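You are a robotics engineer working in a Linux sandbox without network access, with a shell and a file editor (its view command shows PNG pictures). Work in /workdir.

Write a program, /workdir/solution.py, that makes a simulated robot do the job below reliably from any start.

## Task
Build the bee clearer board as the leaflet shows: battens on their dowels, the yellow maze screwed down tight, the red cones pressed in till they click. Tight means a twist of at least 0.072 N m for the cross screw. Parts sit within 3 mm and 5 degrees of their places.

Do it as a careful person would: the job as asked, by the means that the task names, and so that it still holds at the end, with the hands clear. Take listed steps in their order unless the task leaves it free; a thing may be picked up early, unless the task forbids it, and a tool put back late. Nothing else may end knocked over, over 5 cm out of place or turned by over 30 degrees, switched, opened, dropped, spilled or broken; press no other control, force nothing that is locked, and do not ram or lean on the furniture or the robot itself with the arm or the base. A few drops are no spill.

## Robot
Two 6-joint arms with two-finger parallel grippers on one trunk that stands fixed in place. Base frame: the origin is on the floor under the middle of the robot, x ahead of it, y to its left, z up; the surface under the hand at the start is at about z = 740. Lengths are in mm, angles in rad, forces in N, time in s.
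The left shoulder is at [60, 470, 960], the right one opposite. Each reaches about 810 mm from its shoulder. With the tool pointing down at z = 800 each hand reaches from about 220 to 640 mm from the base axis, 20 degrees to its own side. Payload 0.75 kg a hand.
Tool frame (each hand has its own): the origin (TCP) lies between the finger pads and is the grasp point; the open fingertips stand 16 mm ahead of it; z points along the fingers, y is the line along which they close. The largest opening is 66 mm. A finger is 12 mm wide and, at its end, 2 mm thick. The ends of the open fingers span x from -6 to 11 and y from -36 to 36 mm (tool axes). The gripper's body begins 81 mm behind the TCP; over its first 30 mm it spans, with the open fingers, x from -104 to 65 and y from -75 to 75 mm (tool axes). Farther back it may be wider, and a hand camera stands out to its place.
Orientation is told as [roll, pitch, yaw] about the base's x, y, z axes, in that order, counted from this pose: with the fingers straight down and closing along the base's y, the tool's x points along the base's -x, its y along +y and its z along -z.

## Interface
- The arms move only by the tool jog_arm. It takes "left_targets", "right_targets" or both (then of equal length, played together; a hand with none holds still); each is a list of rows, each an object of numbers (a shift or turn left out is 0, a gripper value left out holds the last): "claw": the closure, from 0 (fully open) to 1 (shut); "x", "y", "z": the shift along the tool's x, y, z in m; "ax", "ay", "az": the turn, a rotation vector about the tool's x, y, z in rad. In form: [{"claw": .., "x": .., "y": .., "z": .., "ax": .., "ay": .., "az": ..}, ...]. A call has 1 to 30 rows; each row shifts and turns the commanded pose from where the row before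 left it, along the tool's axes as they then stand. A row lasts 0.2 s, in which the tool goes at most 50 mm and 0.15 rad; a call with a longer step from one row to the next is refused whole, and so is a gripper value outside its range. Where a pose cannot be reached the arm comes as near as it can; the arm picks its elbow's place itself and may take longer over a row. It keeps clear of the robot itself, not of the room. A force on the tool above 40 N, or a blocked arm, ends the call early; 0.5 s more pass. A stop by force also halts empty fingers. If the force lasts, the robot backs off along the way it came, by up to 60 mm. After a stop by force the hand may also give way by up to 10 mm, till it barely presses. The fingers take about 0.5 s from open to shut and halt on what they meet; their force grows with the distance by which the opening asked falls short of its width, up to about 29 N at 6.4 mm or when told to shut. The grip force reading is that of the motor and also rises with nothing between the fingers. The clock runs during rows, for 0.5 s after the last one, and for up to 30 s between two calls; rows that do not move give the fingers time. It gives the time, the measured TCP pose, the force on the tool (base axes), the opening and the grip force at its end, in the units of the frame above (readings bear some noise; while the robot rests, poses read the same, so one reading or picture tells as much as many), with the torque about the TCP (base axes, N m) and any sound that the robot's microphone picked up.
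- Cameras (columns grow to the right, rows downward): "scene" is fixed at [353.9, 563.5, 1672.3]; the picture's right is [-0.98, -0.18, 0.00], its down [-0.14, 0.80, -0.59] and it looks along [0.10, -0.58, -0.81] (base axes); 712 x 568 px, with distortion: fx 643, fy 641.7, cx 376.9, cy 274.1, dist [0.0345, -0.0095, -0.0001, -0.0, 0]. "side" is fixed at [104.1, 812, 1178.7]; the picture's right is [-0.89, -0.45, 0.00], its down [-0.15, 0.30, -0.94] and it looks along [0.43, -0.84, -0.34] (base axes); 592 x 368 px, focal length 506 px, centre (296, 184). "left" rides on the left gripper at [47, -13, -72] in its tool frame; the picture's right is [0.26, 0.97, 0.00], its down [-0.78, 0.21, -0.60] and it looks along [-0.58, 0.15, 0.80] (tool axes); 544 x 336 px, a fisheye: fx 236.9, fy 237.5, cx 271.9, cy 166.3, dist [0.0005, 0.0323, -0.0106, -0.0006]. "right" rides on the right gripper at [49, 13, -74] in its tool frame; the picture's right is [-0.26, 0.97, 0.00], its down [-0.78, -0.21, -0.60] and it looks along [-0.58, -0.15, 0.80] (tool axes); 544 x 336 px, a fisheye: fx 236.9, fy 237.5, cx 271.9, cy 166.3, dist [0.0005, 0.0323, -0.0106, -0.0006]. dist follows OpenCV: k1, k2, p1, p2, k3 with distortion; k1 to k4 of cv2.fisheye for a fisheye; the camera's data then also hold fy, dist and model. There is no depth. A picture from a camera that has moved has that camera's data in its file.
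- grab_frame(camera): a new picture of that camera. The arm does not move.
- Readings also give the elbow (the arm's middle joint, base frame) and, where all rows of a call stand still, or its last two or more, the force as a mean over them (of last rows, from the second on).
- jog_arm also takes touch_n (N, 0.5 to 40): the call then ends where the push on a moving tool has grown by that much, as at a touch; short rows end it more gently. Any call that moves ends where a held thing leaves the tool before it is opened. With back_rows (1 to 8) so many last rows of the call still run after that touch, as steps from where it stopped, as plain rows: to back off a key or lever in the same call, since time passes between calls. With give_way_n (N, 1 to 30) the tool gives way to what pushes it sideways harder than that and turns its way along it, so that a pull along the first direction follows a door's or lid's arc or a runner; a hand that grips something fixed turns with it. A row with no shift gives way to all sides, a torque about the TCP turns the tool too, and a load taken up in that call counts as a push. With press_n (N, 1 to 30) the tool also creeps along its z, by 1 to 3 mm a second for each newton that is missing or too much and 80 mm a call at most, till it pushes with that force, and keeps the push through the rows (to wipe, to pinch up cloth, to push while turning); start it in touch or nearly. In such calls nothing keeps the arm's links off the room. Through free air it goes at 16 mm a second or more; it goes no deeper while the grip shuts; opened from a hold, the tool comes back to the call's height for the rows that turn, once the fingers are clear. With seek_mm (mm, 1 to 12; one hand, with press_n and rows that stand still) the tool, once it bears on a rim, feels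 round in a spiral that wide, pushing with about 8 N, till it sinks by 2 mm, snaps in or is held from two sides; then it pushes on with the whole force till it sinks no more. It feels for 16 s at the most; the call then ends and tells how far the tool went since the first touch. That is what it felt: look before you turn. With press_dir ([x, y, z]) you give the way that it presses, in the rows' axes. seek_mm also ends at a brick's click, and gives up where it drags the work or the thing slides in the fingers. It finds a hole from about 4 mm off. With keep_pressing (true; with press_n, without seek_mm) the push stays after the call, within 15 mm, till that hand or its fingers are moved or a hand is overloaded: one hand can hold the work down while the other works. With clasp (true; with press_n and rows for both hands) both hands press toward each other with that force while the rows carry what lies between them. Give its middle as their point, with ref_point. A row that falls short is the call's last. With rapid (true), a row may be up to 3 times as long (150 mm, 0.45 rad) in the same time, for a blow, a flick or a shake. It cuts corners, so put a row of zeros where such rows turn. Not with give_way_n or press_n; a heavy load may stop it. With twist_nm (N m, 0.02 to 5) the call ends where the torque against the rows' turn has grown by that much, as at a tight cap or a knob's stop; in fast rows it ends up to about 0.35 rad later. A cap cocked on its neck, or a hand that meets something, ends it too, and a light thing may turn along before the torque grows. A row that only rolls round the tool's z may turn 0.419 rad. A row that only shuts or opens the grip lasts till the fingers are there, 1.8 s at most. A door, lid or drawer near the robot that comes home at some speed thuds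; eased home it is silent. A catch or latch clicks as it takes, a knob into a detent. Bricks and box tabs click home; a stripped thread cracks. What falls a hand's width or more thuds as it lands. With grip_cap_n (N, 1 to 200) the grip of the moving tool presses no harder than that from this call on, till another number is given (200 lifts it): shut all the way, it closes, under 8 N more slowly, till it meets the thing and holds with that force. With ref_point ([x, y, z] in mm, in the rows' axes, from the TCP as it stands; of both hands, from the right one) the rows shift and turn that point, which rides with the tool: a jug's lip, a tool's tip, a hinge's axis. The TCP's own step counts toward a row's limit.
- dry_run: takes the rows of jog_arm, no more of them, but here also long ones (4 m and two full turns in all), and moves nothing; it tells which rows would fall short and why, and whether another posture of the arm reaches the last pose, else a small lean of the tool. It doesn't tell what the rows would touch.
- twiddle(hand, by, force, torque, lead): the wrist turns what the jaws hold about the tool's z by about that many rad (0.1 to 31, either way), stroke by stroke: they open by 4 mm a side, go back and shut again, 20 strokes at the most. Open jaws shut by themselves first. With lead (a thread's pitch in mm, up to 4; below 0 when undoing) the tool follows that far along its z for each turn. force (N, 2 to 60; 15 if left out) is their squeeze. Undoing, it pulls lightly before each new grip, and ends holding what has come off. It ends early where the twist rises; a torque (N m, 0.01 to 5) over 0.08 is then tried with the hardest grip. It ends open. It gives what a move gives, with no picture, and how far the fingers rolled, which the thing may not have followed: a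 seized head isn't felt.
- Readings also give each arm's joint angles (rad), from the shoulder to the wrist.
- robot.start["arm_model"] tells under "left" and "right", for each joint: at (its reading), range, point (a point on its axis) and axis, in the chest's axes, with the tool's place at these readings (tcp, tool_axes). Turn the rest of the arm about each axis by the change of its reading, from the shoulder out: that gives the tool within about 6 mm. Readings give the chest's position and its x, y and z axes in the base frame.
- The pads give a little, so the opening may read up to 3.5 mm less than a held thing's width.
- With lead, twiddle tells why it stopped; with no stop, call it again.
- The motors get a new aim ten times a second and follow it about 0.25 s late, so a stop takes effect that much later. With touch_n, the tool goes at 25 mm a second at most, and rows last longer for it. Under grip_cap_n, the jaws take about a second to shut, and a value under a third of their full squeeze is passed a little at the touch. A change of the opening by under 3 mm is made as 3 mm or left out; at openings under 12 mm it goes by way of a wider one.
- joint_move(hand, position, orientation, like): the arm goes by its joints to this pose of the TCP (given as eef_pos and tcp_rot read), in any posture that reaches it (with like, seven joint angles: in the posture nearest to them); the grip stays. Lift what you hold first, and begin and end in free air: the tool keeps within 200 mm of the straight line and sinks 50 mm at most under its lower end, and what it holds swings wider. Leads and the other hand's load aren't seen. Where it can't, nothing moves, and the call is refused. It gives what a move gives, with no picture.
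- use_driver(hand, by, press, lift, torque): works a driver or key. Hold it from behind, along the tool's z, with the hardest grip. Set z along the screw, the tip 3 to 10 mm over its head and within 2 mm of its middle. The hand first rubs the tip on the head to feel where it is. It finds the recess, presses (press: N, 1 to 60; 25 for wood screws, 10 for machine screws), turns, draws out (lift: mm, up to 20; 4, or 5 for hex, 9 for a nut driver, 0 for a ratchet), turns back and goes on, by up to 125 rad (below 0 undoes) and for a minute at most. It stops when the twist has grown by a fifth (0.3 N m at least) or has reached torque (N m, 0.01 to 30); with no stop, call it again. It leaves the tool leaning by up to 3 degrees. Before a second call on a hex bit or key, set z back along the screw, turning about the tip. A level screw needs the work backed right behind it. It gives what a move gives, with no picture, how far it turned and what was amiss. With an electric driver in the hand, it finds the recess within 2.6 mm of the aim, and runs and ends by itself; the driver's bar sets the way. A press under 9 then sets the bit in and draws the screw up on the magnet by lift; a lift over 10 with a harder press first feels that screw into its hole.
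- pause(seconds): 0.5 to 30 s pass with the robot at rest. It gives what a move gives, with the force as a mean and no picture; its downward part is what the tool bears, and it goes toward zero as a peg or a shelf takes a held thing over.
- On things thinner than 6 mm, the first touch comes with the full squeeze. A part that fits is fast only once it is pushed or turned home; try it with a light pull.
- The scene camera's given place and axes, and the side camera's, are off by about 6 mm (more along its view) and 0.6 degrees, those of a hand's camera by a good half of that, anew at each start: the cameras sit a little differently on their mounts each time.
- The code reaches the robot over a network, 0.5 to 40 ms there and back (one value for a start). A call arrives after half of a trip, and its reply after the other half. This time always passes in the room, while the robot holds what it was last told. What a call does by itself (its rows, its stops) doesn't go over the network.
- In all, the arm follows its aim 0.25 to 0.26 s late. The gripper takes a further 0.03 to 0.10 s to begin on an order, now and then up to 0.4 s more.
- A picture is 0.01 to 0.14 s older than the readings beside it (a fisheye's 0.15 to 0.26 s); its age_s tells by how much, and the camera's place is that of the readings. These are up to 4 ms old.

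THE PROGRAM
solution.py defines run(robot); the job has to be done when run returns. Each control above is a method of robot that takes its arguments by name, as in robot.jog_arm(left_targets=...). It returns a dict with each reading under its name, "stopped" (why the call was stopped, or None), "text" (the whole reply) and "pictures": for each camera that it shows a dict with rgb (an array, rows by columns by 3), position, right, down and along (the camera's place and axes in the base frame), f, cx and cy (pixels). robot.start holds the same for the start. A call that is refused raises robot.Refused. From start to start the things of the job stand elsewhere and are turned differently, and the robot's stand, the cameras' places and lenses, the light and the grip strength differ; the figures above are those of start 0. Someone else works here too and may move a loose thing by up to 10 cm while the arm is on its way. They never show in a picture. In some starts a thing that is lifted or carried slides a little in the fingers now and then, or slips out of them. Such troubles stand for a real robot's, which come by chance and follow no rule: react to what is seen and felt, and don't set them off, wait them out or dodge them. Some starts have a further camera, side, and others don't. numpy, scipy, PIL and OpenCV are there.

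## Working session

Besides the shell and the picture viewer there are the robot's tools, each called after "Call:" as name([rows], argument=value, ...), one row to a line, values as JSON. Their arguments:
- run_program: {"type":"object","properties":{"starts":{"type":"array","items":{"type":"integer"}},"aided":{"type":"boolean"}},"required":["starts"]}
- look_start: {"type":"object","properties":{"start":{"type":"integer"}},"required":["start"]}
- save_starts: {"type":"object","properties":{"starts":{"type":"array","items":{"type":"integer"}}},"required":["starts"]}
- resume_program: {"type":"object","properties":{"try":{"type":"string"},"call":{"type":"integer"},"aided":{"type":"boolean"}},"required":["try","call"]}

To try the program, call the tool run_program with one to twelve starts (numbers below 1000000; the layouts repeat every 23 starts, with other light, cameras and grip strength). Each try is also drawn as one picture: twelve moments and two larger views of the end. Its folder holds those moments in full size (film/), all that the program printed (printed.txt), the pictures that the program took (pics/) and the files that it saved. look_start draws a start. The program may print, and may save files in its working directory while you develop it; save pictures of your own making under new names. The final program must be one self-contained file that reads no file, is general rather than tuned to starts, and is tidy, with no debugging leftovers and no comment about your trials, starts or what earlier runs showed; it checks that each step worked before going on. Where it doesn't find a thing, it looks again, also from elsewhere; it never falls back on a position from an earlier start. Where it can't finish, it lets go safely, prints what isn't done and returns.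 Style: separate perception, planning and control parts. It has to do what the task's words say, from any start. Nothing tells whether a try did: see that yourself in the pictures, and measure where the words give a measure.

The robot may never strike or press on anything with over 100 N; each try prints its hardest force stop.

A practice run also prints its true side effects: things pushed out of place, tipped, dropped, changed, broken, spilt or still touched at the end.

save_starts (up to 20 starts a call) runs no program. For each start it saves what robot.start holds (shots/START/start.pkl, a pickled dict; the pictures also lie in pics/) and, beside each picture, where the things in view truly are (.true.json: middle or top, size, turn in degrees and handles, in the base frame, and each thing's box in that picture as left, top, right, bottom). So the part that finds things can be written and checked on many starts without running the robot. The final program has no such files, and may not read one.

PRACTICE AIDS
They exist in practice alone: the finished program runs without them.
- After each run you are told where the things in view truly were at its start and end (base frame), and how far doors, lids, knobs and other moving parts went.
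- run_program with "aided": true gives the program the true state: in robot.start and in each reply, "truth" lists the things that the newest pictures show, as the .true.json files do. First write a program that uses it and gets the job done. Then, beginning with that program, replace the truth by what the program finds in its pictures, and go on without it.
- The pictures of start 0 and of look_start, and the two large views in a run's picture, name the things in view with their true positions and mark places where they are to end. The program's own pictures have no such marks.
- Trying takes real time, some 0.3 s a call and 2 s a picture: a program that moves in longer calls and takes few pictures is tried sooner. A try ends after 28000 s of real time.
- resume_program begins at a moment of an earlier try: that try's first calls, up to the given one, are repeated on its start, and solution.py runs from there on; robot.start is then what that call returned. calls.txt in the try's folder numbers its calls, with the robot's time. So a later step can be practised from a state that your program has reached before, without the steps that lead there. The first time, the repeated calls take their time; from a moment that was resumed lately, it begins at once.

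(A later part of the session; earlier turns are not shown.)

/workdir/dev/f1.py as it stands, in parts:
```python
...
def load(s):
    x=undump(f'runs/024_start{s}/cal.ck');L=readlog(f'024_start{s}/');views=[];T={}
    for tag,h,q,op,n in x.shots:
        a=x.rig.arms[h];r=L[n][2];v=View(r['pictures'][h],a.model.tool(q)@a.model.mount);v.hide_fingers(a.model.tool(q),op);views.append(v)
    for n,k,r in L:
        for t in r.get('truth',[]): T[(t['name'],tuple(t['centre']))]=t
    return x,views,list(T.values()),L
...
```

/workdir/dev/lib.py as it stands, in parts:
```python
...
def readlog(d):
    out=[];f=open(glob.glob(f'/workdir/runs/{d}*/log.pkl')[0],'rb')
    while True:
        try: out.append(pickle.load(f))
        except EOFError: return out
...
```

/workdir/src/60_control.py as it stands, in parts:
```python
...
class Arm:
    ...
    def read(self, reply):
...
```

```bash
cd /workdir; cat src/50_plan* src/60_control*
```

```text
# ======================================================================================
# Planning: free room and reach
# ======================================================================================

def box_points(low, high, step):
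    """Points on a box's faces."""
    axes = [np.linspace(a, b, int(np.ceil((b - a) / step)) + 1) for a, b in zip(low, high)]
    points = np.stack(np.meshgrid(*axes), -1).reshape(-1, 3)
    return points[(np.isclose(points, low) | np.isclose(points, high)).any(1)]


@functools.cache
def outline_points(shape):
    return np.concatenate([box_points(low, high, 12) for low, high in shape.blocks])


@functools.cache
def hand_points(opening):
    """Points on the hand in the tool's axes, and the room that each of them wants to spare."""
    fingers = np.concatenate(Fingers(opening).hulls(12)[:2] + Fingers(opening).hulls(2)[2:])
    body = np.concatenate([box_points((-104, -75, -111), (65, 75, -81), 18),
                           box_points((36, -34, -100), (66, 34, -64), 15),
                           box_points((-45, -45, -240), (45, 45, -111), 45)])
    return np.concatenate([fingers, body]), np.r_[np.zeros(len(fingers)), np.full(len(body), 6.0)]


class Room:
    """The table top and all that stands on it or next to it."""

    WALL_GAP = 25.0

    def __init__(self):
        self.things = []
        self.front, self.right = 0.0, -1000.0       # the table's edges
        self.trunk = Part(Lump((-400, -700, 0), (205, 700, 840)), pose())

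    def of(self, shape):
        return [thing for thing in self.things if thing.shape is shape]

    @staticmethod
    def distances(points, things):
        """How far each point is from the nearest of the things, up to 60; below 0 inside one."""
        gaps = np.full(len(points), 60.0)
        for thing in things:
            local, blocks = apply(inverse(thing.frame), points), thing.shape.blocks
            near = np.all((local > blocks[:, 0].min(0) - 60) & (local < blocks[:, 1].max(0) + 60), 1)
            if near.any():
                beyond = np.maximum(blocks[:, None, 0] - local[near], local[near] - blocks[:, None, 1])
                distances = norm(np.maximum(beyond, 0)) + np.minimum(beyond.max(-1), 0)
                gaps[near] = np.minimum(gaps[near], distances.min(0))
        return gaps

    def gaps(self, points, ignore=()):
        """How far each point is from the nearest thing or the wall, the table aside."""
        things = [thing for thing in self.things + [self.trunk] if thing not in ignore]
        return np.minimum(self.distances(points, things), points[:, 1] - (self.right - self.WALL_GAP))

    def hand_gap(self, tool, opening, ignore=()):
        points, spare = hand_points(round(opening))
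        points = apply(tool, points)
        return (np.minimum(self.gaps(points, ignore), points[:, 2] - TABLE) - spare).min()

    def part_gap(self, part, frame, ignore=()):
        return self.gaps(apply(frame, outline_points(part.shape)), [part, *ignore]).min()

    def on_table(self, points, margin):
        return np.all(points[..., :2] > (self.front + margin, self.right + margin), -1)


def strain(arm, tools):
    """How ill tool poses suit an arm; infinite for those out of its reach."""
    q, span = arm.model.postures(tools)
    swivel, bend, roll = np.abs(q[..., 3]), q[..., 4], np.abs(q[..., 5])
    excess = np.stack([(span - 553) / 20, (290 - span) / 30, (0.6 - bend) / 0.17, (bend - 1.7) / 0.17,
                       (swivel - 0.4) / 0.8, (roll - 2.2) / 0.28], -1)
    return np.where(excess.max(-1) > 2.15, np.inf, np.square(np.maximum(excess, 0)).sum(-1))


def crowding(gap):
    """The cost of a gap between the fingers and their neighbours; a light brush is allowed."""
    return np.inf if gap < -3 else max(2.5 - gap, 0) ** 2 / 2


def looking_at(arm, point, distance, turn=0.0):
    """An easy tool pose from which the hand's camera sees the point, or None."""
    heading = heading_of(point - arm.shoulder)
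    outward = rot_z(heading)
    axes = [outward @ rot_y(-lean) @ rot_z(turn) @ DOWN for lean in deg(np.arange(-20, 50, 5))]
    tools = np.array([pose(point - own @ (np.array([48, 0, -74]) + distance * unit(np.array([-0.45, 0, 0.9]))), own)
                      for own in axes])
    costs = strain(arm, tools) + 4 * (1 + tools[:, 2, 2]) + np.where(tools[:, 2, 3] < TABLE + 90, np.inf, 0)
    return tools[costs.argmin()] if np.isfinite(costs.min()) else None


def route(arm, goal, room, load):
    """Joint angles that lead to the goal, with the shoulder lifted on the way as far as is needed."""
    ignore = [] if load is None else [load]

    def gap(q):
        tool = arm.model.tool(q)
        hand = room.hand_gap(tool, arm.opening, ignore)
        if load is None:
            return hand
        points = apply(tool @ load.local, outline_points(load.shape))
        return min(hand, room.gaps(points, ignore).min(), points[:, 2].min() - TABLE)

    steps = 3 + int(np.abs(goal - arm.q) @ (600, 600, 500, 200, 200, 150) / 35)
    wanted = min(15, gap(arm.q) - 2, gap(goal) - 2) if steps < 6 else 15
    best = (-np.inf, None)
    for lift in (0, 0.03, 0.06, 0.1, 0.15, 0.22, 0.3):
        ends = np.array([arm.q, goal]) - lift * np.eye(6)[1]
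        least = min(map(gap, np.linspace(*ends, steps)))
        best = max(best, (least - 20 * lift, lift))
        if least >= wanted:
            break
    return [goal] if best[1] == 0 else [*(np.array([arm.q, goal]) - best[1] * np.eye(6)[1]), goal]


# ======================================================================================
# Planning: grips and moves
# ======================================================================================

Grip = collections.namedtuple("Grip", "tool opening cost")        # the tool in the part's axes
Move = collections.namedtuple("Move", "cost arm grip target")


def fingertips_at(point, axes):
    """The tool pose at which the fingertips' lowest corner is level with the point."""
    corner = 5.5 * abs(axes[2, 0]) * EZ
    return pose(point + corner - axes @ (Fingers.PAD_MIDDLE, 0, Fingers.TIP), axes)


def batten_grips(batten, insets=(44,)):
    """Grips across a batten, with the camera over the nearer end."""
    return [Grip(fingertips_at(rot_z(turn) @ (inset - batten.half, 0, 3.5), tool_axes(turn, deg(lean))),
                 opening, ((lean - 10) / 18) ** 2 + (inset - insets[0]) / 40 + (32 - opening) / 6)
            for turn in (0, np.pi) for lean in range(-30, 51, 10) for inset in insets
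            for opening in (32, 26)]


def maze_grips():
    return [Grip(fingertips_at(np.array([x, 0, 2.5]), tool_axes(turn, deg(lean))), 65,
                 (lean / 18) ** 2 + abs(x) / 20)
            for turn in (0, np.pi) for lean in range(-30, 41, 10) for x in (0, -10, 10)]


def screw_grips():
    return [Grip(fingertips_at(-0.8 * EZ, tool_axes(turn, deg(lean))), 20, (lean / 18) ** 2)
            for turn in circle(24) for lean in range(0, 46, 4)]


def standing_cone_grips():
    """Grips from above that bring the fingertips down on the flange."""
    return [Grip(fingertips_at((Cone.FLANGE + 1.0) * EZ, tool_axes(turn, deg(lean))), 44, (lean / 8) ** 2)
            for turn in circle(24) for lean in range(0, 21, 4)]


def lying_cone_grip(turn, lean, roll=0.0, cost=0.0):
    """A grip on the band. With turn pi the camera is on the tip's side."""
    axes = rot_z(roll) @ rot_y(-Cone.LYING_TILT) @ tool_axes(turn, lean)
    return Grip(pose(10.5 * EZ - axes @ Fingers.PAD, axes), 46, cost)


def carrying_cone_grips():
    return [lying_cone_grip(turn, deg(lean), deg(roll), (lean / 25) ** 2 + (roll / 12) ** 2)
            for turn in (0, np.pi) for lean in range(-40, 51, 10) for roll in range(-30, 31, 10)]


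def righting_cone_grips():
    """Grips from the tip's side, so that the cone can be swung upright."""
    return [lying_cone_grip(np.pi, deg(50)), lying_cone_grip(0, deg(-40), cost=1.0)]


def lying_cone(point, heading):
    """A cone that lies with its band over a point of a level face, the tip towards heading."""
    axes = rot_z(heading) @ rot_y(Cone.LYING_TILT)
    return pose(point + Cone.LYING_HEIGHT * EZ - 10 * axes[:, 2] * (1, 1, 0), axes)


def teetering_cone(point, heading, tilt):
    """A cone on its collar's rim, from where it falls upright."""
    axes = rot_z(heading) @ rot_y(tilt)
    return pose(point + Cone.COLLAR * axes[:, 2] + 12.4 * np.sin(tilt) * EZ, axes)


def best_move(arms, room, part, grips, targets, extra=None, start=None, accept=None):
    """The easiest way for one of the arms to take the part to one of the targets, or None.

    Extra adds a cost to each target; accept may turn a target down; start replaces the part's pose.
    """
    start, targets = part.frame if start is None else start, np.array(targets)
    tools = np.array([grip.tool for grip in grips])
    costs = np.full((len(arms), len(grips), len(targets)), np.inf)
    for a, arm in enumerate(arms):
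        taking = strain(arm, start @ tools) + [grip.cost for grip in grips]
        for g in np.argsort(taking)[:min(np.isfinite(taking).sum(), 60)]:
            taking[g] += crowding(room.hand_gap(start @ tools[g], grips[g].opening, [part]))
            if np.isfinite(taking[g]):
                costs[a, g] = taking[g] + strain(arm, targets @ tools[g])
    costs += 0 if extra is None else np.array(extra)
    best, accepted = Move(np.inf, None, None, None), {}
    for index in np.argsort(costs, axis=None)[:600]:
        a, g, t = np.unravel_index(index, costs.shape)
        if costs[a, g, t] >= best.cost - 0.2:
            break
        if t not in accepted:
            accepted[t] = accept is None or accept(targets[t])
        if not accepted[t]:
            continue
        cost = costs[a, g, t] + crowding(room.hand_gap(targets[t] @ tools[g], grips[g].opening, [part]))
        if cost < best.cost:
            best = Move(cost, arms[a], grips[g], targets[t])
    return best if best.arm is not None else None


def two_handed_grips(arms, room, batten, target):
    """A grip near each end of a long batten that also suits its target, or None."""
    chosen = {}
    for arm in arms:
        side = np.sign(arm.shoulder[1] * batten.frame[1, 0])
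        own = [grip for grip in batten_grips(LONG, (44, 70, 110)) if grip.tool[0, 3] * side > 0]
        move = best_move([arm], room, batten, own, [target])
        if move is None:
            return None
        chosen[arm] = move.grip
    return chosen


def free_spots(room, board, radius, part):
    """Points on the table or on the board that have so much free room round them."""
    spots = np.stack(np.meshgrid(np.arange(room.front, 700, 18), np.arange(room.right, 520, 18), [TABLE]), -1)
    spots = spots[room.on_table(spots, radius + 10)]
    local = apply(inverse(board.frame), spots)[:, :2]
    features = np.array(Board.CONE_HOLES + [(x, 0) for x in (0, -Board.PEG, Board.PEG)])
    on_board = (np.all(np.abs(local) < Board.HALF - radius - 10, 1)
                & (norm(local[:, None] - features).min(1) > radius + 8))
    spots[on_board, 2] += Board.THICK
    gaps = np.where(on_board, room.gaps(spots + 3 * EZ, [part, board]), room.gaps(spots + 3 * EZ, [part]))
    return spots[gaps > radius]


def upright_strain(arms, points):
    """How ill it suits the better arm to reach the points from straight above."""
    costs = []
    for arm in arms:
        tools = np.array([fingertips_at(point, tool_axes(heading_of(point - arm.shoulder)))
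                          for point in points])
        costs.append(strain(arm, tools))
    return np.min(costs, 0)


def righting_move(arms, room, cone, spots, extra, start=None):
    """A move that swings a lying cone upright onto one of the spots, or None."""
    start = cone.frame if start is None else start
    extra = extra + norm(spots - start[:3, 3]) / 100
    best = np.argsort(extra)[:12]
    targets = [teetering_cone(spot, heading, deg(16)) for spot in spots[best] for heading in circle(18)]
    return best_move(arms, room, cone, righting_cone_grips(), targets, np.repeat(extra[best], 18), start)


def cone_move(arms, fitter, room, board, cone):
    """The next move for a lying cone: upright for the arm that is to fit it, else to where that can be done."""
    spots = free_spots(room, board, 24, cone)
    extra = upright_strain([fitter], spots)
    move = righting_move(arms, room, cone, spots, extra)
    if move is not None and move.cost < 6:
        return move
    beds = np.array([lying_cone(spot, heading) for spot in free_spots(room, board, 40, cone)
                     for heading in circle(12)])
    ease = np.min([strain(arm, beds @ grip.tool) + grip.cost
                   for arm in arms for grip in righting_cone_grips()], 0)
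    ease += norm(beds[:, :3, 3] - cone.frame[:3, 3]) / 150 + norm(beds[:, :2, 3] - fitter.shoulder[:2]) / 300
    best = np.argsort(ease)[:400]

    def can_be_righted(bed):
        then = righting_move(arms, room, cone, spots, extra, bed)
        return then is not None and then.cost < 4

    return best_move(arms, room, cone, carrying_cone_grips(), beds[best], ease[best], accept=can_be_righted) or move
# ======================================================================================
# Control: moving the soft arms
# ======================================================================================

class Arm:
    """One arm's readings, its last command, and how far its joints lag behind a command.

    Friction leaves each joint some play round the middle of its lag. A command therefore leads
    the wanted angle by that middle, and by the play in the direction of travel.
    """

    PLAY = np.array([0.0055, 0.011, 0.0045, 0.002, 0.0015, 0.005])
    STIFFNESS = np.array([300, 300, 200, 45, 45, 20]) * 1000.0
    LEAST_STEP = np.array([0.003, 0.003, 0.003, 0.0008, 0.0008, 0.003])

    def __init__(self, hand, start):
        self.hand = hand
        self.kinematics = Kinematics(start["arm_model"][hand], np.array(start["chest position"]))
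        self.model, self.shoulder = ArmModel(self.kinematics), self.kinematics.shoulder
        self.read(start)
        self.aim, self.lag = self.q.copy(), np.zeros(6)

    def read(self, reply):
        weights = np.array([10, 10, 10, 3000, 3000, 3000])
        q = self.kinematics.joints(reply[self.hand + "_joint angles"])
        miss = weights * twist_between(self.kinematics.forward(q), told_tool_pose(reply, self.hand))
        jacobian = weights[:, None] * self.kinematics.jacobian(q)
        self.q = q + np.linalg.solve(jacobian.T @ jacobian + 3000 ** 2 * np.eye(6), jacobian.T @ miss)
        self.opening = reply[self.hand + "_gripper_width"]
        self.force = np.array(reply[self.hand + "_force"])

    @property
    def tool(self):
        return self.model.tool(self.q)

    frame = tool                            # as the carrier of a part

    def commands_for(self, path):
        """The aims that make the joints follow a path, and their last directions of travel."""
        aims, heading, turning_point = [], np.zeros(6), self.q
        for q in path:
            moves = np.abs(q - turning_point) > 0.0007
            heading = np.where(moves, np.sign(q - turning_point), heading)
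            turning_point = np.where(moves, q, turning_point)
            aims.append(q + self.lag + heading * self.PLAY)
        return aims, heading

    def rows_for(self, aims):
        """The rows that take the command through these aims."""
        poses = [self.kinematics.forward(aim) for aim in [self.aim] + aims]
        steps = [inverse(a) @ b for a, b in zip(poses, poses[1:])]
        self.aim = aims[-1]
        return [dict(zip(("x", "y", "z", "ax", "ay", "az"),
                         map(float, np.r_[step[:3, 3] / 1000, rotvec(step[:3, :3])])))
                for step in steps]

    def learn_lag(self, before, heading):
        """Learns from a move through free air that began at the angles before."""
        stuck = (self.q - before) * heading < 0.0004
        surprise = self.aim - self.q - heading * self.PLAY - self.lag
        trust = np.where(stuck | (np.abs(self.q - before).max() > 0.1), 0.8, 0.5)
        self.lag = self.lag + np.abs(heading) * trust * surprise

    def pressing(self, q, force):
        """The angles to ask for, so that the tool stays at q and pushes with this force."""
        return q + self.kinematics.jacobian(q)[:3].T @ force / self.STIFFNESS

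    def circling(self, q, radii):
        """A path on which the wrist alone leads the tool round its place at q."""
        sideways = self.kinematics.jacobian(q)[:2, 3:]
        upright = np.vstack([sideways, 150 * self.kinematics.jacobian(q)[5, 3:]])
        to_joints = np.linalg.solve(upright.T @ upright + 400 * np.eye(3), sideways.T)
        return [q + np.r_[0, 0, 0, to_joints @ (radius * rot_z(1.1 * k)[:2, 0])]
                for k, radius in enumerate(radii)]

    def misses(self, goal, points):
        """How far points that ride on the tool are from where the goal has them."""
        return apply(goal, points) - apply(self.tool, points)

    def correction(self, goal, points):
        """The angles that mend a small miss; its last part is left to the finer wrist."""
        tool = self.tool
        weights = np.vstack([np.diag([1, 1, 0.6]) @ carried(tool[:3, 3], point)[:3] / np.sqrt(len(points))
                             for point in apply(tool, points)] + [np.eye(6)[3:] * [[50], [50], [100]]])
        miss = weights @ twist_between(tool, goal)
        jacobian = weights @ self.kinematics.jacobian(self.q + self.model.errors[:6])
        used = np.ones(6, bool)
        for least in (self.LEAST_STEP * [1, 1, 1, 0, 0, 0], self.LEAST_STEP, None):
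            step, part = np.zeros(6), jacobian[:, used]
            step[used] = np.linalg.solve(part.T @ part + 30 * np.eye(used.sum()), part.T @ miss)
            if least is not None:
                used &= np.abs(step) >= least
        return self.q + step

    def joints_for(self, tool):
        q = self.model.joints_for(tool)
        if q is None:
            raise Mishap(f"the {self.hand} arm cannot reach {tool[:3, 3].round()}")
        return q


class Mishap(Exception):
    """A step went otherwise than planned; it may be tried again."""


class Rig:
    """Moves the arms, alone or together, and takes their pictures."""

    ROW_SHIFT, ROW_TURN, ROWS = 36.0, 0.11, 30

    def __init__(self, robot):
        self.robot = robot
        self.arms = {hand: Arm(hand, robot.start) for hand in HANDS}
        self.reply = robot.start

    def call(self, control, **arguments):
        self.reply = getattr(self.robot, control)(**arguments)
        for arm in self.arms.values():
            arm.read(self.reply)
        return self.reply

    def send(self, rows, **options):
        """Sends rows for one or both arms. Returns why they were stopped, or None."""
        for first in range(0, len(next(iter(rows.values()))), self.ROWS):
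            targets = {arm.hand + "_targets": own[first:first + self.ROWS] for arm, own in rows.items()}
            stopped = self.call("jog_arm", **targets, **options)["stopped"]
            if stopped:
                for arm in rows:
                    arm.aim = arm.q + arm.lag
                return stopped
        return None

    def follow(self, paths, free=True, opening=None, **options):
        """Leads arms along joint paths of equal length; free says that nothing is in the way."""
        rows, before, headings, aims = {}, {}, {}, {}
        for arm, path in paths.items():
            aims[arm], headings[arm] = arm.commands_for(path)
        lead_in = int(np.ceil(max(
            self._rows_needed([arm.kinematics.forward(q) for q in (arm.aim, own[0])]) / 1.2
            for arm, own in aims.items())))
        for arm, own in aims.items():
            own = list(np.linspace(arm.aim, own[0], lead_in + 1)[1:-1]) + own + own[-1:]
            rows[arm], before[arm] = arm.rows_for(own), arm.q
            if opening is not None:
                rows[arm][0]["claw"] = 1 - opening / Fingers.WIDEST
        stopped = self.send(rows, **options)
        if stopped:
            raise Mishap(stopped)
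        for arm in paths if free else ():
            arm.learn_lag(before[arm], headings[arm])

    def _fractions(self, length, speed):
        """Eased fractions of a way that is so many full rows long."""
        count = int(np.ceil(length / speed)) + (2 if length > 0.15 else 0)
        steps = np.minimum(np.minimum(np.arange(count) + 0.5, np.arange(count)[::-1] + 0.5), 2.0)
        return np.cumsum(steps) / steps.sum() if count else np.ones(1)

    def _rows_needed(self, poses):
        twists = np.array([twist_between(a, b) for a, b in zip(poses, poses[1:])])
        return len(twists) * max(norm(twists[:, :3]).max() / self.ROW_SHIFT,
                                 norm(twists[:, 3:]).max() / self.ROW_TURN)

    def _joint_paths(self, legs, speed):
        """Paths of equal length for legs (from, to) of each arm."""
        length = max(max(self._rows_needed([arm.kinematics.forward(q) for q in np.linspace(*leg, 9)]),
                         np.abs(leg[1] - leg[0]).max() / 0.2) for arm, leg in legs.items())
        fractions = self._fractions(length, speed)
        return {arm: [a + f * (b - a) for f in fractions] for arm, (a, b) in legs.items()}

    def swing(self, goals, speed=1.0, **options):
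        """Moves arms by their joints to the given angles."""
        self.follow(self._joint_paths({arm: (arm.q, goal) for arm, goal in goals.items()}, speed), **options)

    def swing_through(self, arm, stations, speed=1.0, **options):
        legs = zip([arm.q] + stations, stations)
        self.follow({arm: [q for leg in legs for q in self._joint_paths({arm: leg}, speed)[arm]]}, **options)

    def glide(self, goals, speed=1.0, **options):
        """Moves tools in straight lines to the given poses; two of them keep their distance."""
        length = max(self._rows_needed([arm.tool, goal]) for arm, goal in goals.items())
        start, end = (np.mean([tool[:3, 3] for tool in tools], 0)
                      for tools in ([arm.tool for arm in goals], goals.values()))
        paths = {}
        for arm, goal in goals.items():
            tool = arm.tool
            turn = twist_between(tool, goal)[3:]
            lever, last_lever = tool[:3, 3] - start, rot(-turn) @ (goal[:3, 3] - end)
            paths[arm] = [arm.joints_for(pose(
                start + f * (end - start) + rot(f * turn) @ (lever + f * (last_lever - lever)),
                rot(f * turn) @ tool[:3, :3])) for f in self._fractions(length, speed)]
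        self.follow(paths, **options)

    def trace(self, arm, tools, rows_each=3):
        """Leads a tool that touches something through a few poses that lie close together."""
        stations = [arm.joints_for(tool) for tool in tools]
        legs = zip([arm.q] + stations, stations)
        self.follow({arm: [q for leg in legs for q in np.linspace(*leg, rows_each + 1)[1:]]}, free=False)

    def settle(self, goals, across=0.7, height=1.2, points=None, tries=6):
        """Mends what is left of a move until points on the tools are at their goals."""
        points = points or dict.fromkeys(goals, [Fingers.TIP * EZ])
        for _ in range(tries):
            misses = {arm: arm.misses(goal, points[arm]) for arm, goal in goals.items()}
            off = [arm for arm, miss in misses.items()
                   if norm(miss[:, :2]).max() > across or abs(miss[:, 2].mean()) > height]
            if not off:
                return
            self.swing({arm: arm.correction(goals[arm], points[arm]) for arm in off})

    def set_opening(self, arms, opening, **options):
        rows = {}
        for arm in arms:
            rows[arm] = arm.rows_for([arm.q + arm.lag] * 2) + [{"claw": 1 - opening / Fingers.WIDEST}, {}]
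        return self.send(rows, **options)

    def look(self, arm):
        picture = self.robot.grab_frame(camera=arm.hand)["pictures"][arm.hand]
        view = View(picture, arm.tool @ arm.model.mount)
        view.hide_fingers(arm.tool, arm.opening)
        return view
```

```bash
cd /workdir; cat src/65_sight* src/70_hands*; cat lay.py mont.py
```

```text
# ======================================================================================
# Control: looking
# ======================================================================================

class Sight:
    """Looks through the hand cameras and keeps the things' poses up to date."""

    IN_HAND = np.array([1.5, 0.6, 1.0, 0.02, 0.04, 0.015])
    IN_BOTH_HANDS = np.array([1.5, 0.6, 1.0, 0.02, 0.004, 0.004])

    def __init__(self, rig, room):
        self.rig, self.room = rig, room
        self.board = Part(BOARD, None)
        self.calibration = Calibration({hand: arm.model for hand, arm in rig.arms.items()}, self.board)

    def board_was_touched(self):
        self.calibration.board_may_have_moved(2.0, 0.006)

    def board_in(self, arm, view):
        """The board's pose as this hand will meet it."""
        others = [thing for thing in self.room.things if thing is not self.board]
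        assembly = Assembly([thing for thing in others if thing.seat is not None])
        loose = [thing for thing in others if thing.seat is None]
        for distance, turn in ((0.3, 0.001), (8.0, 0.03)):
            self.calibration.board_may_have_moved(distance, turn)
            fit = self.calibration.see_board(arm.hand, arm.q, view, assembly, loose)
            note("board", view, fit, self.board.frame)  # DEV
            if fit.good():
                return fit.frame
        raise Mishap("the board is not seen where it was")

    def _fit(self, view, part, start, prior, pivot):
        lever = carried(pivot, start[:3, 3])
        others = [thing for thing in self.room.things if thing is not part]
        fit = best_fit(view, part.shape, [start] * 3, lever @ prior @ lever.T, others)
        note(part.shape.name, view, fit, start)  # DEV
        if not fit.good(0.6, 10) or fit.weakest < 0.3:
            raise Mishap(f"the {part.shape.name} is not seen where it was")
        return fit.frame

    def resting(self, arm, view, part, across=2.5, turn=0.03):
        """The pose of a part that lies about where it is thought to."""
        pivot = arm.tool[:3, 3] * (1, 1, 0) + part.frame[2, 3] * EZ
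        turn *= 4 if part.shape is CONE else 1
        prior = spread(across, 0.5, 0.02 if part.shape is CONE else 0.004, turn)
        if part.shape is CONE:
            pivot = part.frame[:3, 3]
        prior += self.calibration.doubt(arm.hand, arm.q, pivot)
        return squared_up(part.shape, self._fit(view, part, part.frame, prior, pivot))

    def held(self, arm, view, hold):
        """Measures how a held part lies in this hand."""
        axes = np.kron(np.eye(2), arm.tool[:3, :3])
        deviations = self.IN_BOTH_HANDS if len(hold.arms) == 2 else self.IN_HAND
        for widening in (1, 4):
            prior = axes @ np.diag((widening * deviations) ** 2) @ axes.T
            try:
                frame = self._fit(view, hold.part, hold.expected(arm), prior, apply(arm.tool, Fingers.PAD))
            except Mishap:
                if widening > 1:
                    raise
            else:
                return hold.regrip(arm, inverse(frame) @ arm.tool)

    def off_seat(self, arm, view, part, seat):
        """How far across and how far above its seat each hole of a part lies."""
        seated = self.board_in(arm, view) @ seat
        prior = spread(1.2, 2.5, 0.08 if part.shape is CONE else 2.5 / norm(part.shape.holes).max(), 0.01)
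        frame = self._fit(view, part, seated, prior, seated[:3, 3])
        part.frame = self.board.frame @ seat @ inverse(seated) @ frame
        misses = apply(frame, part.shape.holes) - apply(seated, part.shape.holes)
        return norm(misses[:, :2]), misses[:, 2]
# ======================================================================================
# Control: taking, carrying and fitting parts
# ======================================================================================

class Hold:
    """A part in one hand or in both, with each tool's pose in the part's axes."""

    def __init__(self, part, grips):
        self.part, self.arms = part, list(grips)
        self.grips = {arm: grip.tool for arm, grip in grips.items()}
        self.opening = min(grip.opening for grip in grips.values())
        self.widths = {arm: arm.opening for arm in grips}
        part.carrier, part.seat = self.arms[0], None
        self.regrip(self.arms[0], self.grips[self.arms[0]])

    def regrip(self, arm, grip):
        self.grips[arm] = grip
        self.part.local = inverse(self.grips[self.arms[0]])

    def expected(self, arm):
        """The part's pose by this hand's grip, and in line with the other hand if that holds it too."""
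        frame, pivot = arm.tool @ inverse(self.grips[arm]), apply(arm.tool, Fingers.PAD)
        for other in set(self.arms) - {arm}:
            assumed, actual = (unit(apply(tool, Fingers.PAD) - pivot) for tool in (frame @ self.grips[other], other.tool))
            frame = pose(pivot, rot(np.cross(assumed, actual))) @ shifted(frame, -pivot)
        return frame

    def tools(self, frame):
        """The tools' poses that bring the part to this pose."""
        return {arm: frame @ grip for arm, grip in self.grips.items()}

    def slipped(self):
        return [arm for arm, width in self.widths.items() if arm.opening < 0.55 * width]


def all_raised(tools, height):
    return {arm: raised(tool, height) for arm, tool in tools.items()}


class Hands:
    """The basic things that the hands do with parts."""

    HOVER, LIFT, CARRYING_SPEED = 38.0, 32.0, 0.7

    def __init__(self, rig, room, sight):
        self.rig, self.room, self.sight = rig, room, sight
        self.hold = None

    def travel(self, arm, tool, opening=None):
        """Takes a tool to a pose, over whatever is in the way."""
        load = self.hold.part if self.hold and arm in self.hold.arms else None
        stations = route(arm, arm.joints_for(tool), self.room, load)
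        self.rig.swing_through(arm, stations, self.CARRYING_SPEED if load else 1.0, opening=opening)
        note("travel", len(stations), twist_between(tool, arm.tool) * [1, 1, 1, 1e3, 1e3, 1e3])  # DEV

    def rise(self, arms, height):
        self.rig.glide({arm: raised(arm.tool, height) for arm in arms})

    def park(self, arm):
        """Moves a hand up and aside, out of the other's way."""
        rest = pose(arm.shoulder * (0, 0.9, 0) + (370, 0, 960), DOWN)
        if norm(arm.tool[:3, 3] - rest[:3, 3]) > 30:
            self.travel(arm, rest)

    def make_room_for(self, arms):
        for arm in self.rig.arms.values():
            if arm not in arms:
                self.park(arm)

    def reach_round(self, part, grips):
        """Brings open fingers round a part, having looked at it from close by."""
        self.make_room_for(grips)
        expected = {arm: part.frame @ grip.tool for arm, grip in grips.items()}
        for arm, grip in grips.items():
            self.travel(arm, raised(expected[arm], self.HOVER), grip.opening)
        frames = {}
        for arm in grips:
            view = self.rig.look(arm)
            frames[arm] = (self.sight.resting(arm, view, part) if part.seat is None
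                           else self.sight.board_in(arm, view) @ part.seat)
        goals = {arm: frames[arm] @ grip.tool for arm, grip in grips.items()}
        if any(norm(arm.misses(goal, [np.zeros(3)])[0, :2]) > 3 for arm, goal in goals.items()):
            self.rig.glide(all_raised(goals, 24))
        self.rig.glide(all_raised(goals, 7))
        self.rig.glide(goals, free=False)
        self.rig.settle(goals, 1.1, 1.1, tries=4)
        note("reached", [twist_between(arm.tool, goal) * [1, 1, 1, 1e3, 1e3, 1e3] for arm, goal in goals.items()])  # DEV

    def shut_on(self, arms, shape):
        self.rig.set_opening(arms, 0, grip_cap_n=20 if shape is CONE else 200)
        note("shut", [arm.opening for arm in arms], [self.rig.reply[a.hand + "_gripper_force"] for a in arms])  # DEV
        if not all(shape.GRIPPED[0] < arm.opening < shape.GRIPPED[1] for arm in arms):
            raise Mishap(f"the fingers did not close on the {shape.name}")

    def take(self, part, grips):
        self.reach_round(part, grips)
        self.shut_on(grips, part.shape)
        self.hold = Hold(part, grips)
        self.rise(grips, self.LIFT)
        self.check_hold()

    def check_hold(self):
        if self.hold.slipped():
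            raise Mishap(f"the {self.hold.part.shape.name} slipped from the fingers")

    def carry(self, frame):
        """Takes the held part to a pose."""
        tools = self.hold.tools(frame)
        if len(tools) == 1:
            self.travel(*tools.popitem())
        else:
            start = self.hold.part.frame
            height = max(start[2, 3], frame[2, 3], TABLE + Board.THICK + Board.DOWEL_HEIGHT + 14)
            for station in (raised(start, height - start[2, 3]), raised(frame, height - frame[2, 3])):
                self.rig.glide(self.hold.tools(station), self.CARRYING_SPEED)
            self.rig.glide(tools)
        self.check_hold()

    def release(self, carrier=None):
        """Opens the fingers and draws them up."""
        hold, self.hold = self.hold, None
        hold.part.ride(carrier)
        self.rig.set_opening(hold.arms, hold.opening)
        self.rise(hold.arms, self.HOVER)

    def put_down(self, frame, carrier=None):
        """Sets the held part down at a pose and lets go of it."""
        hold = self.hold
        self.carry(raised(frame, 22))
        for arm in hold.arms:
            self.sight.held(arm, self.rig.look(arm), hold)
        self.rig.glide(hold.tools(raised(frame, 6)))
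        self.rig.glide(hold.tools(raised(frame, -0.7)), free=False)
        note("put", twist_between(frame, hold.part.frame) * [1, 1, 1, 1e3, 1e3, 1e3])  # DEV
        self.release(carrier)
        hold.part.frame = frame
        self.sight.board_was_touched()

    def _aim(self, seat):
        """Looks at the held part and the board. Returns the tools' poses that seat the part."""
        hold, goals = self.hold, {}
        for arm in hold.arms:
            view = self.rig.look(arm)
            self.sight.held(arm, view, hold)
            goals[arm] = self.sight.board_in(arm, view) @ seat @ hold.grips[arm]
        return goals

    def _mating_points(self):
        """For each hand the points of the held part that it has to aim, in its tool's axes."""
        points = {arm: apply(inverse(grip), self.hold.part.shape.holes) for arm, grip in self.hold.grips.items()}
        if len(points) == 1:
            return points
        return {arm: own[[norm(own).argmin()]] for arm, own in points.items()}

    def mate(self, seat, depth):
        """Lowers the held part onto its seat on the board; it has to slide in by depth."""
        hold = self.hold
        self.carry(raised(self.sight.board.frame @ seat, depth + 14))
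        goals = self._aim(seat)
        for attempt in range(6):
            self.rig.glide(all_raised(goals, depth + 3.5))
            goals, points = self._aim(seat), self._mating_points()

            def heights():
                return {arm: -arm.misses(goals[arm], points[arm])[:, 2].mean() for arm in hold.arms}

            self.rig.settle(all_raised(goals, depth + 3), 0.55, 1.5, points)
            note("over", [arm.misses(goals[arm], points[arm]) for arm in hold.arms])  # DEV
            self.rig.glide(all_raised(goals, depth - 7), 0.1, free=False)
            note("down", [arm.misses(goals[arm], points[arm]) for arm in hold.arms], [a.force for a in hold.arms])  # DEV
            self.sight.board_was_touched()
            if max(heights().values()) > depth - 3:
                radii = [0.6, 1, 1.3, 1.5] + [1.6] * 5 + [2.2] * 6 + [1.5, 0.7, 0]
                self.rig.follow({arm: arm.circling(arm.joints_for(raised(goals[arm], depth - 7)), radii)
                                 for arm in hold.arms}, free=False)
                note("circled", [arm.misses(goals[arm], points[arm]) for arm in hold.arms], [a.force for a in hold.arms])  # DEV
            self.check_hold()
            if max(heights().values()) <= depth - 3:
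                self.rig.glide(all_raised(goals, -2), 0.15, free=False)
                note("home", [arm.misses(goals[arm], points[arm]) for arm in hold.arms], [a.force for a in hold.arms])  # DEV
                return goals
            self.rig.glide(all_raised(goals, depth + 8))
        raise Mishap(f"the {hold.part.shape.name} does not go onto its seat")

    def lap_in(self, seat):
        """Lowers a short batten onto its dowels, the end under the camera first.

        Its shoulders have less play than the dowels' chamfers allow for. So each end is landed on
        its dowel's top well clear of them, and then slid against them till it drops.
        """
        hold, (arm,) = self.hold, self.hold.arms
        near, far = sorted(SHORT.holes, key=lambda hole: norm(hole - hold.grips[arm][:3, 3]))
        along, outward = unit(far - near), np.sign(seat[0, 3]) * seat[0, :3]

        def offset(ahead, near_out, near_up, far_out, far_up):
            turn = rot(np.cross(along, (far_out - near_out) * outward + (far_up - near_up) * EZ) / norm(far - near))
            return pose(near + ahead * along + near_out * outward + near_up * EZ - turn @ near, turn)

        aside = offset(0, 27, 24, 27, 24)
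        self.carry(self.sight.board.frame @ seat @ aside)
        for attempt in range(4):
            self.rig.glide(hold.tools(self.sight.board.frame @ seat @ aside)) if attempt else None
            seated = self._aim(seat)[arm] @ inverse(hold.grips[arm])
            points = self._mating_points()

            def tool(*offsets):
                return seated @ offset(*offsets) @ hold.grips[arm]

            def state():  # DEV
                m = apply(inverse(seated) @ hold.part.frame, np.array([near, far])) - (near, far)  # DEV
                return np.c_[m @ along, m @ outward, m[:, 2]], arm.force  # DEV

            self.rig.glide({arm: tool(1.8, 1.8, 17, 2.2, 21)})
            self.rig.glide({arm: tool(1.8, 1.8, 12, 2.2, 16)})
            self.rig.settle({arm: tool(1.8, 1.8, 12, 2.2, 16)}, 0.9, 1.5, points)
            note("over", state())  # DEV
            self.rig.trace(arm, [tool(1.8, 1.8, 5.5, 2.2, 11)], 4)
            note("landed", state())  # DEV
            self.rig.trace(arm, [tool(-3, -3, 4.5, 2.2, 10), tool(0, 0, 3, 2.2, 8)], 4)
            note("slid", state())  # DEV
            self.sight.board_was_touched()
            self.check_hold()
            if apply(inverse(seated) @ hold.part.frame, near)[2] - near[2] < 6:
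                self.rig.trace(arm, [tool(0, 0, 2.5, 2.2, 4), tool(0, 0, 1.5, -2, 1), tool(0, 0, 0.5, -6, -2),
                                     tool(0, 0, -1.5, 0, -6)], 4)
                note("home", state())  # DEV
                return
            self.rig.glide({arm: tool(0, 0, 24, 0, 24)})
        raise Mishap("the short batten does not go onto its dowels")
import json,glob,numpy as np,cv2,pickle
from mont import mont
def things(s):
    T={}
    for f in glob.glob(f'shots/{s}/pics/*.true.json'):
        for t in json.load(open(f))['things']:
            T[(t['name'],tuple(t['centre']))]=t
    return list(T.values())
if __name__=='__main__':
    ims=[]
    for s in range(24):
        im=np.full((330,640,3),255,np.uint8)
        P=lambda x,y:(int(300-y*0.45),int(330-(x-100)*0.45))
        for y in (470,-470): cv2.circle(im,P(60,y),int(0.45*300),(200,200,200));cv2.circle(im,P(60,y),int(0.45*600),(200,200,200))
        for t in things(s):
            c=t['centre'];a=np.radians(t['yaw']);L,W,_=t['size']
            u=np.array([np.cos(a),np.sin(a)]);v=np.array([-u[1],u[0]])
            col={'escape cone':(0,0,255),'escape maze':(0,200,200),'stubby screwdriver':(255,0,0),'clearer board':(0,0,0)}.get(t['name'],(0,100,200))
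            if t['name']=='escape cone': cv2.circle(im,P(*c[:2]),8,col,2 if t['tilt']>30 else -1);continue
            pts=np.array([P(*(c[:2]+u*L/2*i+v*W/2*j)) for i,j in((1,1),(1,-1),(-1,-1),(-1,1))])
            cv2.polylines(im,[pts],True,col,1)
            for h in t.get('handles',[]): cv2.circle(im,P(*h[:2]),5,col,-1)
        cv2.putText(im,str(s),(5,20),0,0.7,(0,0,0),2);cv2.rectangle(im,(0,0),(639,329),0)
        ims.append(im)
    mont(ims,'v/a.png',4,0.78)
    for s in range(40):
        st=pickle.load(open(f'shots/{s}/start.pkl','rb'))
        T=things(s)
        b=[t for t in T if t['name']=='clearer board'][0]
        print(s,len(T),b['centre'],b['size'],b['yaw'],list(st['pictures']),st['pictures']['scene']['position'],st['pictures']['scene']['rgb'].shape[:2],st['pictures']['scene']['f'],st['pictures']['left']['rgb'].shape[:2],st['pictures']['left']['f'],st['pictures']['left'].get('model'))
    print(set((t['name'],tuple(t['size']),round(t['tilt']/10)) for s in range(40) for t in things(s)))
import sys,cv2,numpy as np
def mont(files,out,cols=3,scale=1.0):
    ims=[cv2.imread(f) if isinstance(f,str) else f for f in files]
    ims=[cv2.resize(i,None,fx=scale,fy=scale,interpolation=cv2.INTER_CUBIC if scale>1 else cv2.INTER_AREA) for i in ims]
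    h=max(i.shape[0] for i in ims);w=max(i.shape[1] for i in ims)
    rows=(len(ims)+cols-1)//cols
    M=np.zeros((rows*h,cols*w,3),np.uint8)
    for k,i in enumerate(ims):
        M[(k//cols)*h:(k//cols)*h+i.shape[0],(k%cols)*w:(k%cols)*w+i.shape[1]]=i
        if isinstance(files[k],str): cv2.putText(M,files[k][-28:],((k%cols)*w+3,(k//cols)*h+12),0,0.42,(0,255,255),1)
    cv2.imwrite(out,M)
if __name__=='__main__':
    mont(sys.argv[4:],sys.argv[1],int(sys.argv[2]),float(sys.argv[3]))
```

```bash
cd /workdir; python - <<'E'
import re
s=open('dev/lib.py').read()
s=s.replace("""out=[];f=open(glob.glob(f'/workdir/runs/{d}*/log.pkl')[0],'rb')""","""out=[];f=open((glob.glob(f'/workdir/runs/{d}/log.pkl') or glob.glob(f'/workdir/runs/{d}*/log.pkl'))[0],'rb')""")
open('dev/lib.py','w').write(s)
s=open('dev/f1.py').read()
s=s.replace("024_start{s}/')","024_start{s}')")
open('dev/f1.py','w').write(s)
E
rm -f /tmp/w/log.txt; time python dev/f1.py; df -h /workdir /tmp | head; du -sh runs
```

```text
1 34.8s long  1.4 0.8 | short 1.1 2.4 | maze 0.8 | screw MISSING | cone 1.5 2.3 2.5 0.7
21 33.8s long  0.9 2.8 | short 1.5 1.8 | maze 1.1 | screw (717 -430 90) | cone 2.9 3.5 2.1 1.3
3 29.1s long  1.0 1.8 | short 5.3 4.5 | maze 2.3 | screw (664 -480 89) | cone 3.1 4.9 1.3 5.4
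4 34.9s long  MISSING 0.6 | short 0.4 478.8 | maze 1.0 | screw (666 -480 90) | cone 2.1 2.1 1.1 0.5
5 25.1s long  1.5 0.9 | short 0.8 1.7 | maze 0.6 | screw MISSING | cone 3.1 2.1 1.4 1.7
7 32.0s long  MISSING 1.7 | short 0.7 2.4 | maze 2.2 | screw MISSING | cone 3.3 2.7 2.4 3.6
10 25.6s long  0.7 2.2 | short 0.9 0.8 | maze 0.4 | screw (618 -480 90) | cone 2.8 0.9 2.4 1.2
12 27.3s long  1.4 1.1 | short 3.6 1.5 | maze 2.2 | screw (666 -482 89) | cone 2.4 1.2 1.2 0.6
16 27.8s long  2.5 1.4 | short 2.5 3.7 | maze 5.3 | screw MISSING | cone 4.6 3.1 4.0 5.7
19 32.2s long  1.4 2.3 | short 0.9 1.6 | maze 1.0 | screw MISSING | cone 2.4 2.1 2.3 1.3
25 33.4s long  0.8 1.4 | short 3.2 2.2 | maze 5.1 | screw (713 -432 89) | cone 3.9 1.5 3.6 5.8
22 31.0s long  1.4 1.8 | short 1.5 2.2 | maze 0.9 | screw (667 -480 90) | cone 3.7 2.9 2.0 1.3
Filesystem      Size  Used Avail Use% Mounted on
/dev/vda        252G  3.8G   78G   5% /
/dev/vda        252G  3.8G   78G   5% /
1.7G	runs
real	6m13.502s
user	7m7.275s
sys	0m4.158s
```

View /workdir/v/a.png

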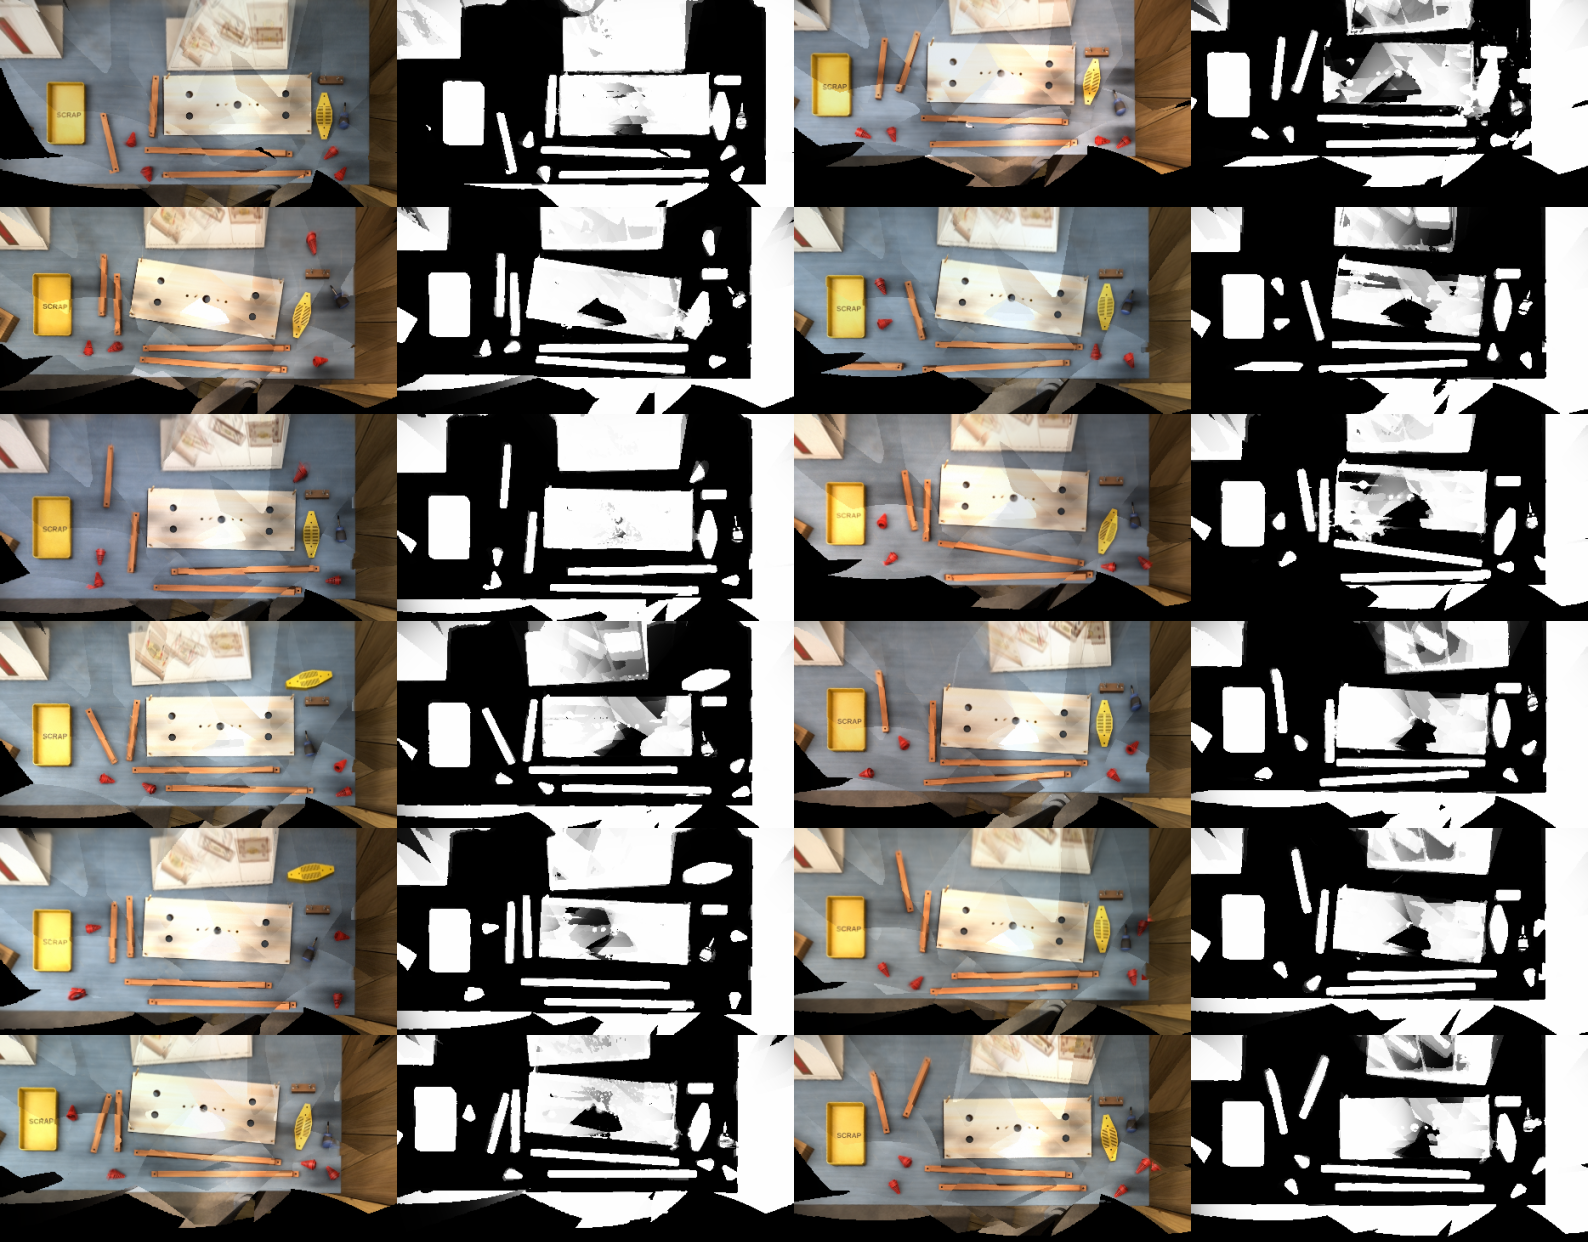

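```bash
cd /workdir; grep -E "==|screw|long" /tmp/w/log.txt | awk '/==/{n=0;print;next} {c[$3]++} {if(n++<9)print}' | tr '\n' ';' | sed 's/\[0\] find //g; s/;==/\n==/g' | cut -c1-420
```

```text
== 1;long batten 0.69 (287.0 -196.0) 1.00;long batten 0.66 (365.0 -130.0) 1.00;screw block 0.59 (746.0 569.0) 0.00
== 21;long batten 0.65 (395.0 -100.0) 0.89;long batten 0.64 (476.0 -70.0) 0.99;screw block 0.67 (539.0 563.0) 0.00;screw block 0.66 (719.0 -430.0) 0.75
== 3;long batten 0.70 (344.0 -112.0) 1.00;long batten 0.67 (401.0 -124.0) 0.97;screw block 0.62 (773.0 -463.0) 0.00;screw block 0.59 (665.0 -481.0) 0.74
== 4;long batten 0.69 (338.0 -73.0) 0.00;long batten 0.66 (410.0 -121.0) 0.99;long batten 0.48 (335.0 179.0) 0.00;long batten 0.38 (353.0 -298.0) 0.00;long batten 0.29 (641.0 -622.0) 0.00;long batten 0.29 (617.0 -622.0) 0.00;long batten 0.29 (602.0 -622.0) 0.00;long batten 0.29 (563.0 -622.0) 0.00;long batten 0.29 (581.0 -622.0) 0.00
== 5;long batten 0.70 (284.0 -163.0) 1.00;long batten 0.68 (350.0 -226.0) 1.00
== 7;long batten 0.69 (410.0 -127.0) 0.95;long batten 0.68 (329.0 -154.0) 0.00;long batten 0.36 (326.0 -361.0) 0.00;long batten 0.35 (446.0 137.0) 0.00;long batten 0.32 (341.0 -364.0) 0.00;long batten 0.28 (410.0 176.0) 0.00;long batten 0.28 (446.0 206.0) 0.00;long batten 0.28 (746.0 257.0) 0.55;long batten 0.28 (710.0 161.0) 0.50
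== 10;long batten 0.69 (374.0 -88.0) 1.00;long batten 0.67 (305.0 -205.0) 1.00;screw block 0.59 (617.0 -481.0) 0.75
== 12;long batten 0.69 (401.0 -136.0) 0.98;long batten 0.66 (344.0 -79.0) 1.00;screw block 0.57 (665.0 -481.0) 0.74
== 16;long batten 0.72 (281.0 -145.0) 1.00;long batten 0.71 (350.0 -61.0) 1.00;screw block 0.59 (440.0 506.0) 0.00;screw block 0.58 (746.0 614.0) 0.00;screw block 0.58 (470.0 509.0) 0.00
== 19;long batten 0.70 (332.0 -103.0) 0.99;long batten 0.69 (383.0 -178.0) 0.99
== 25;long batten 0.69 (410.0 -154.0) 0.97;long batten 0.64 (470.0 -94.0) 0.99;screw block 0.63 (713.0 -433.0) 0.78
== 22;long batten 0.70 (362.0 -133.0) 1.00;long batten 0.68 (419.0 -82.0) 1.00;screw block 0.59 (668.0 -481.0) 0.74;
```

```bash
cd /workdir; python -m cProfile -s cumtime dev/f1.py 10 2>&1 | head -45 | cut -c1-150
```

```text
10 32.7s long  0.7 2.2 | short 0.9 0.8 | maze 0.4 | screw (618 -480 90) | cone 2.8 0.9 2.4 1.2
         2307251 function calls (2283682 primitive calls) in 34.451 seconds

   Ordered by: cumulative time

   ncalls  tottime  percall  cumtime  percall filename:lineno(function)
    408/1    0.010    0.000   34.454   34.454 {built-in method builtins.exec}
        1    0.001    0.001   34.454   34.454 f1.py:1(<module>)
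        5    0.004    0.001   30.859    6.172 40_find.py:97(find_parts)
      682    0.126    0.000   21.827    0.032 {built-in method builtins.sum}
        4    0.271    0.068   21.777    5.444 40_find.py:33(outline_scores)
      747    0.009    0.000   20.788    0.028 40_find.py:46(<genexpr>)
      498   20.780    0.042   20.780    0.042 {filter2D}
       10    0.002    0.000    8.952    0.895 40_find.py:78(fit_in_views)
       94    0.084    0.001    7.653    0.081 30_fit.py:142(fit_shape)
      547    0.105    0.000    6.260    0.011 30_fit.py:82(__init__)
      402    0.009    0.000    4.475    0.011 20_shapes.py:197(edges)
      402    1.309    0.003    4.466    0.011 20_shapes.py:74(turned_silhouette)
       57    0.008    0.000    3.249    0.057 __init__.py:1(<module>)
        1    0.558    0.558    1.876    1.876 40_find.py:10(__init__)
    19304    0.050    0.000    1.827    0.000 10_geometry.py:87(norm)
    19304    0.811    0.000    1.772    0.000 _linalg.py:2623(norm)
    48489    1.562    0.000    1.562    0.000 {method 'reduce' of 'numpy.ufunc' objects}
      173    0.844    0.005    1.467    0.008 30_fit.py:114(best_guess)
30889/23529    0.031    0.000    1.318    0.000 {built-in method builtins.sorted}
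      160    0.002    0.000    1.295    0.008 40_find.py:80(shown)
    493/2    0.007    0.000    1.238    0.619 <frozen importlib._bootstrap>:1349(_find_and_load)
    492/2    0.005    0.000    1.237    0.619 <frozen importlib._bootstrap>:1304(_find_and_load_unlocked)
    472/2    0.004    0.000    1.237    0.618 <frozen importlib._bootstrap>:911(_load_unlocked)
    384/2    0.003    0.000    1.236    0.618 <frozen importlib._bootstrap_external>:1017(exec_module)
   1167/5    0.003    0.000    1.236    0.247 <frozen importlib._bootstrap>:480(_call_with_frames_removed)
        1    0.000    0.000    1.234    1.234 ex.py:1(<module>)
        1    0.001    0.001    1.229    1.229 lib.py:1(<module>)
        1    0.000    0.000    1.149    1.149 00_head.py:1(<module>)
     3989    0.174    0.000    1.087    0.000 30_fit.py:36(project)
   365/39    0.002    0.000    1.016    0.026 <frozen importlib._bootstrap>:1398(_handle_fromlist)
   465/36    0.002    0.000    0.923    0.026 {built-in method builtins.__import__}
     3989    0.442    0.000    0.909    0.000 10_geometry.py:172(project)
    10094    0.275    0.000    0.901    0.000 numeric.py:1556(cross)
     4231    0.154    0.000    0.808    0.000 20_shapes.py:28(ring)
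        2    0.001    0.000    0.799    0.400 _support_alternative_backends.py:1(<module>)
    26/23    0.000    0.000    0.793    0.034 __init__.py:71(import_module)
    26/23    0.000    0.000    0.793    0.034 <frozen importlib._bootstrap>:1383(_gcd_import)
15805/13900    0.011    0.000    0.758    0.000 {built-in method builtins.hasattr}
       13    0.000    0.000    0.752    0.058 40_find.py:23(blend)
```

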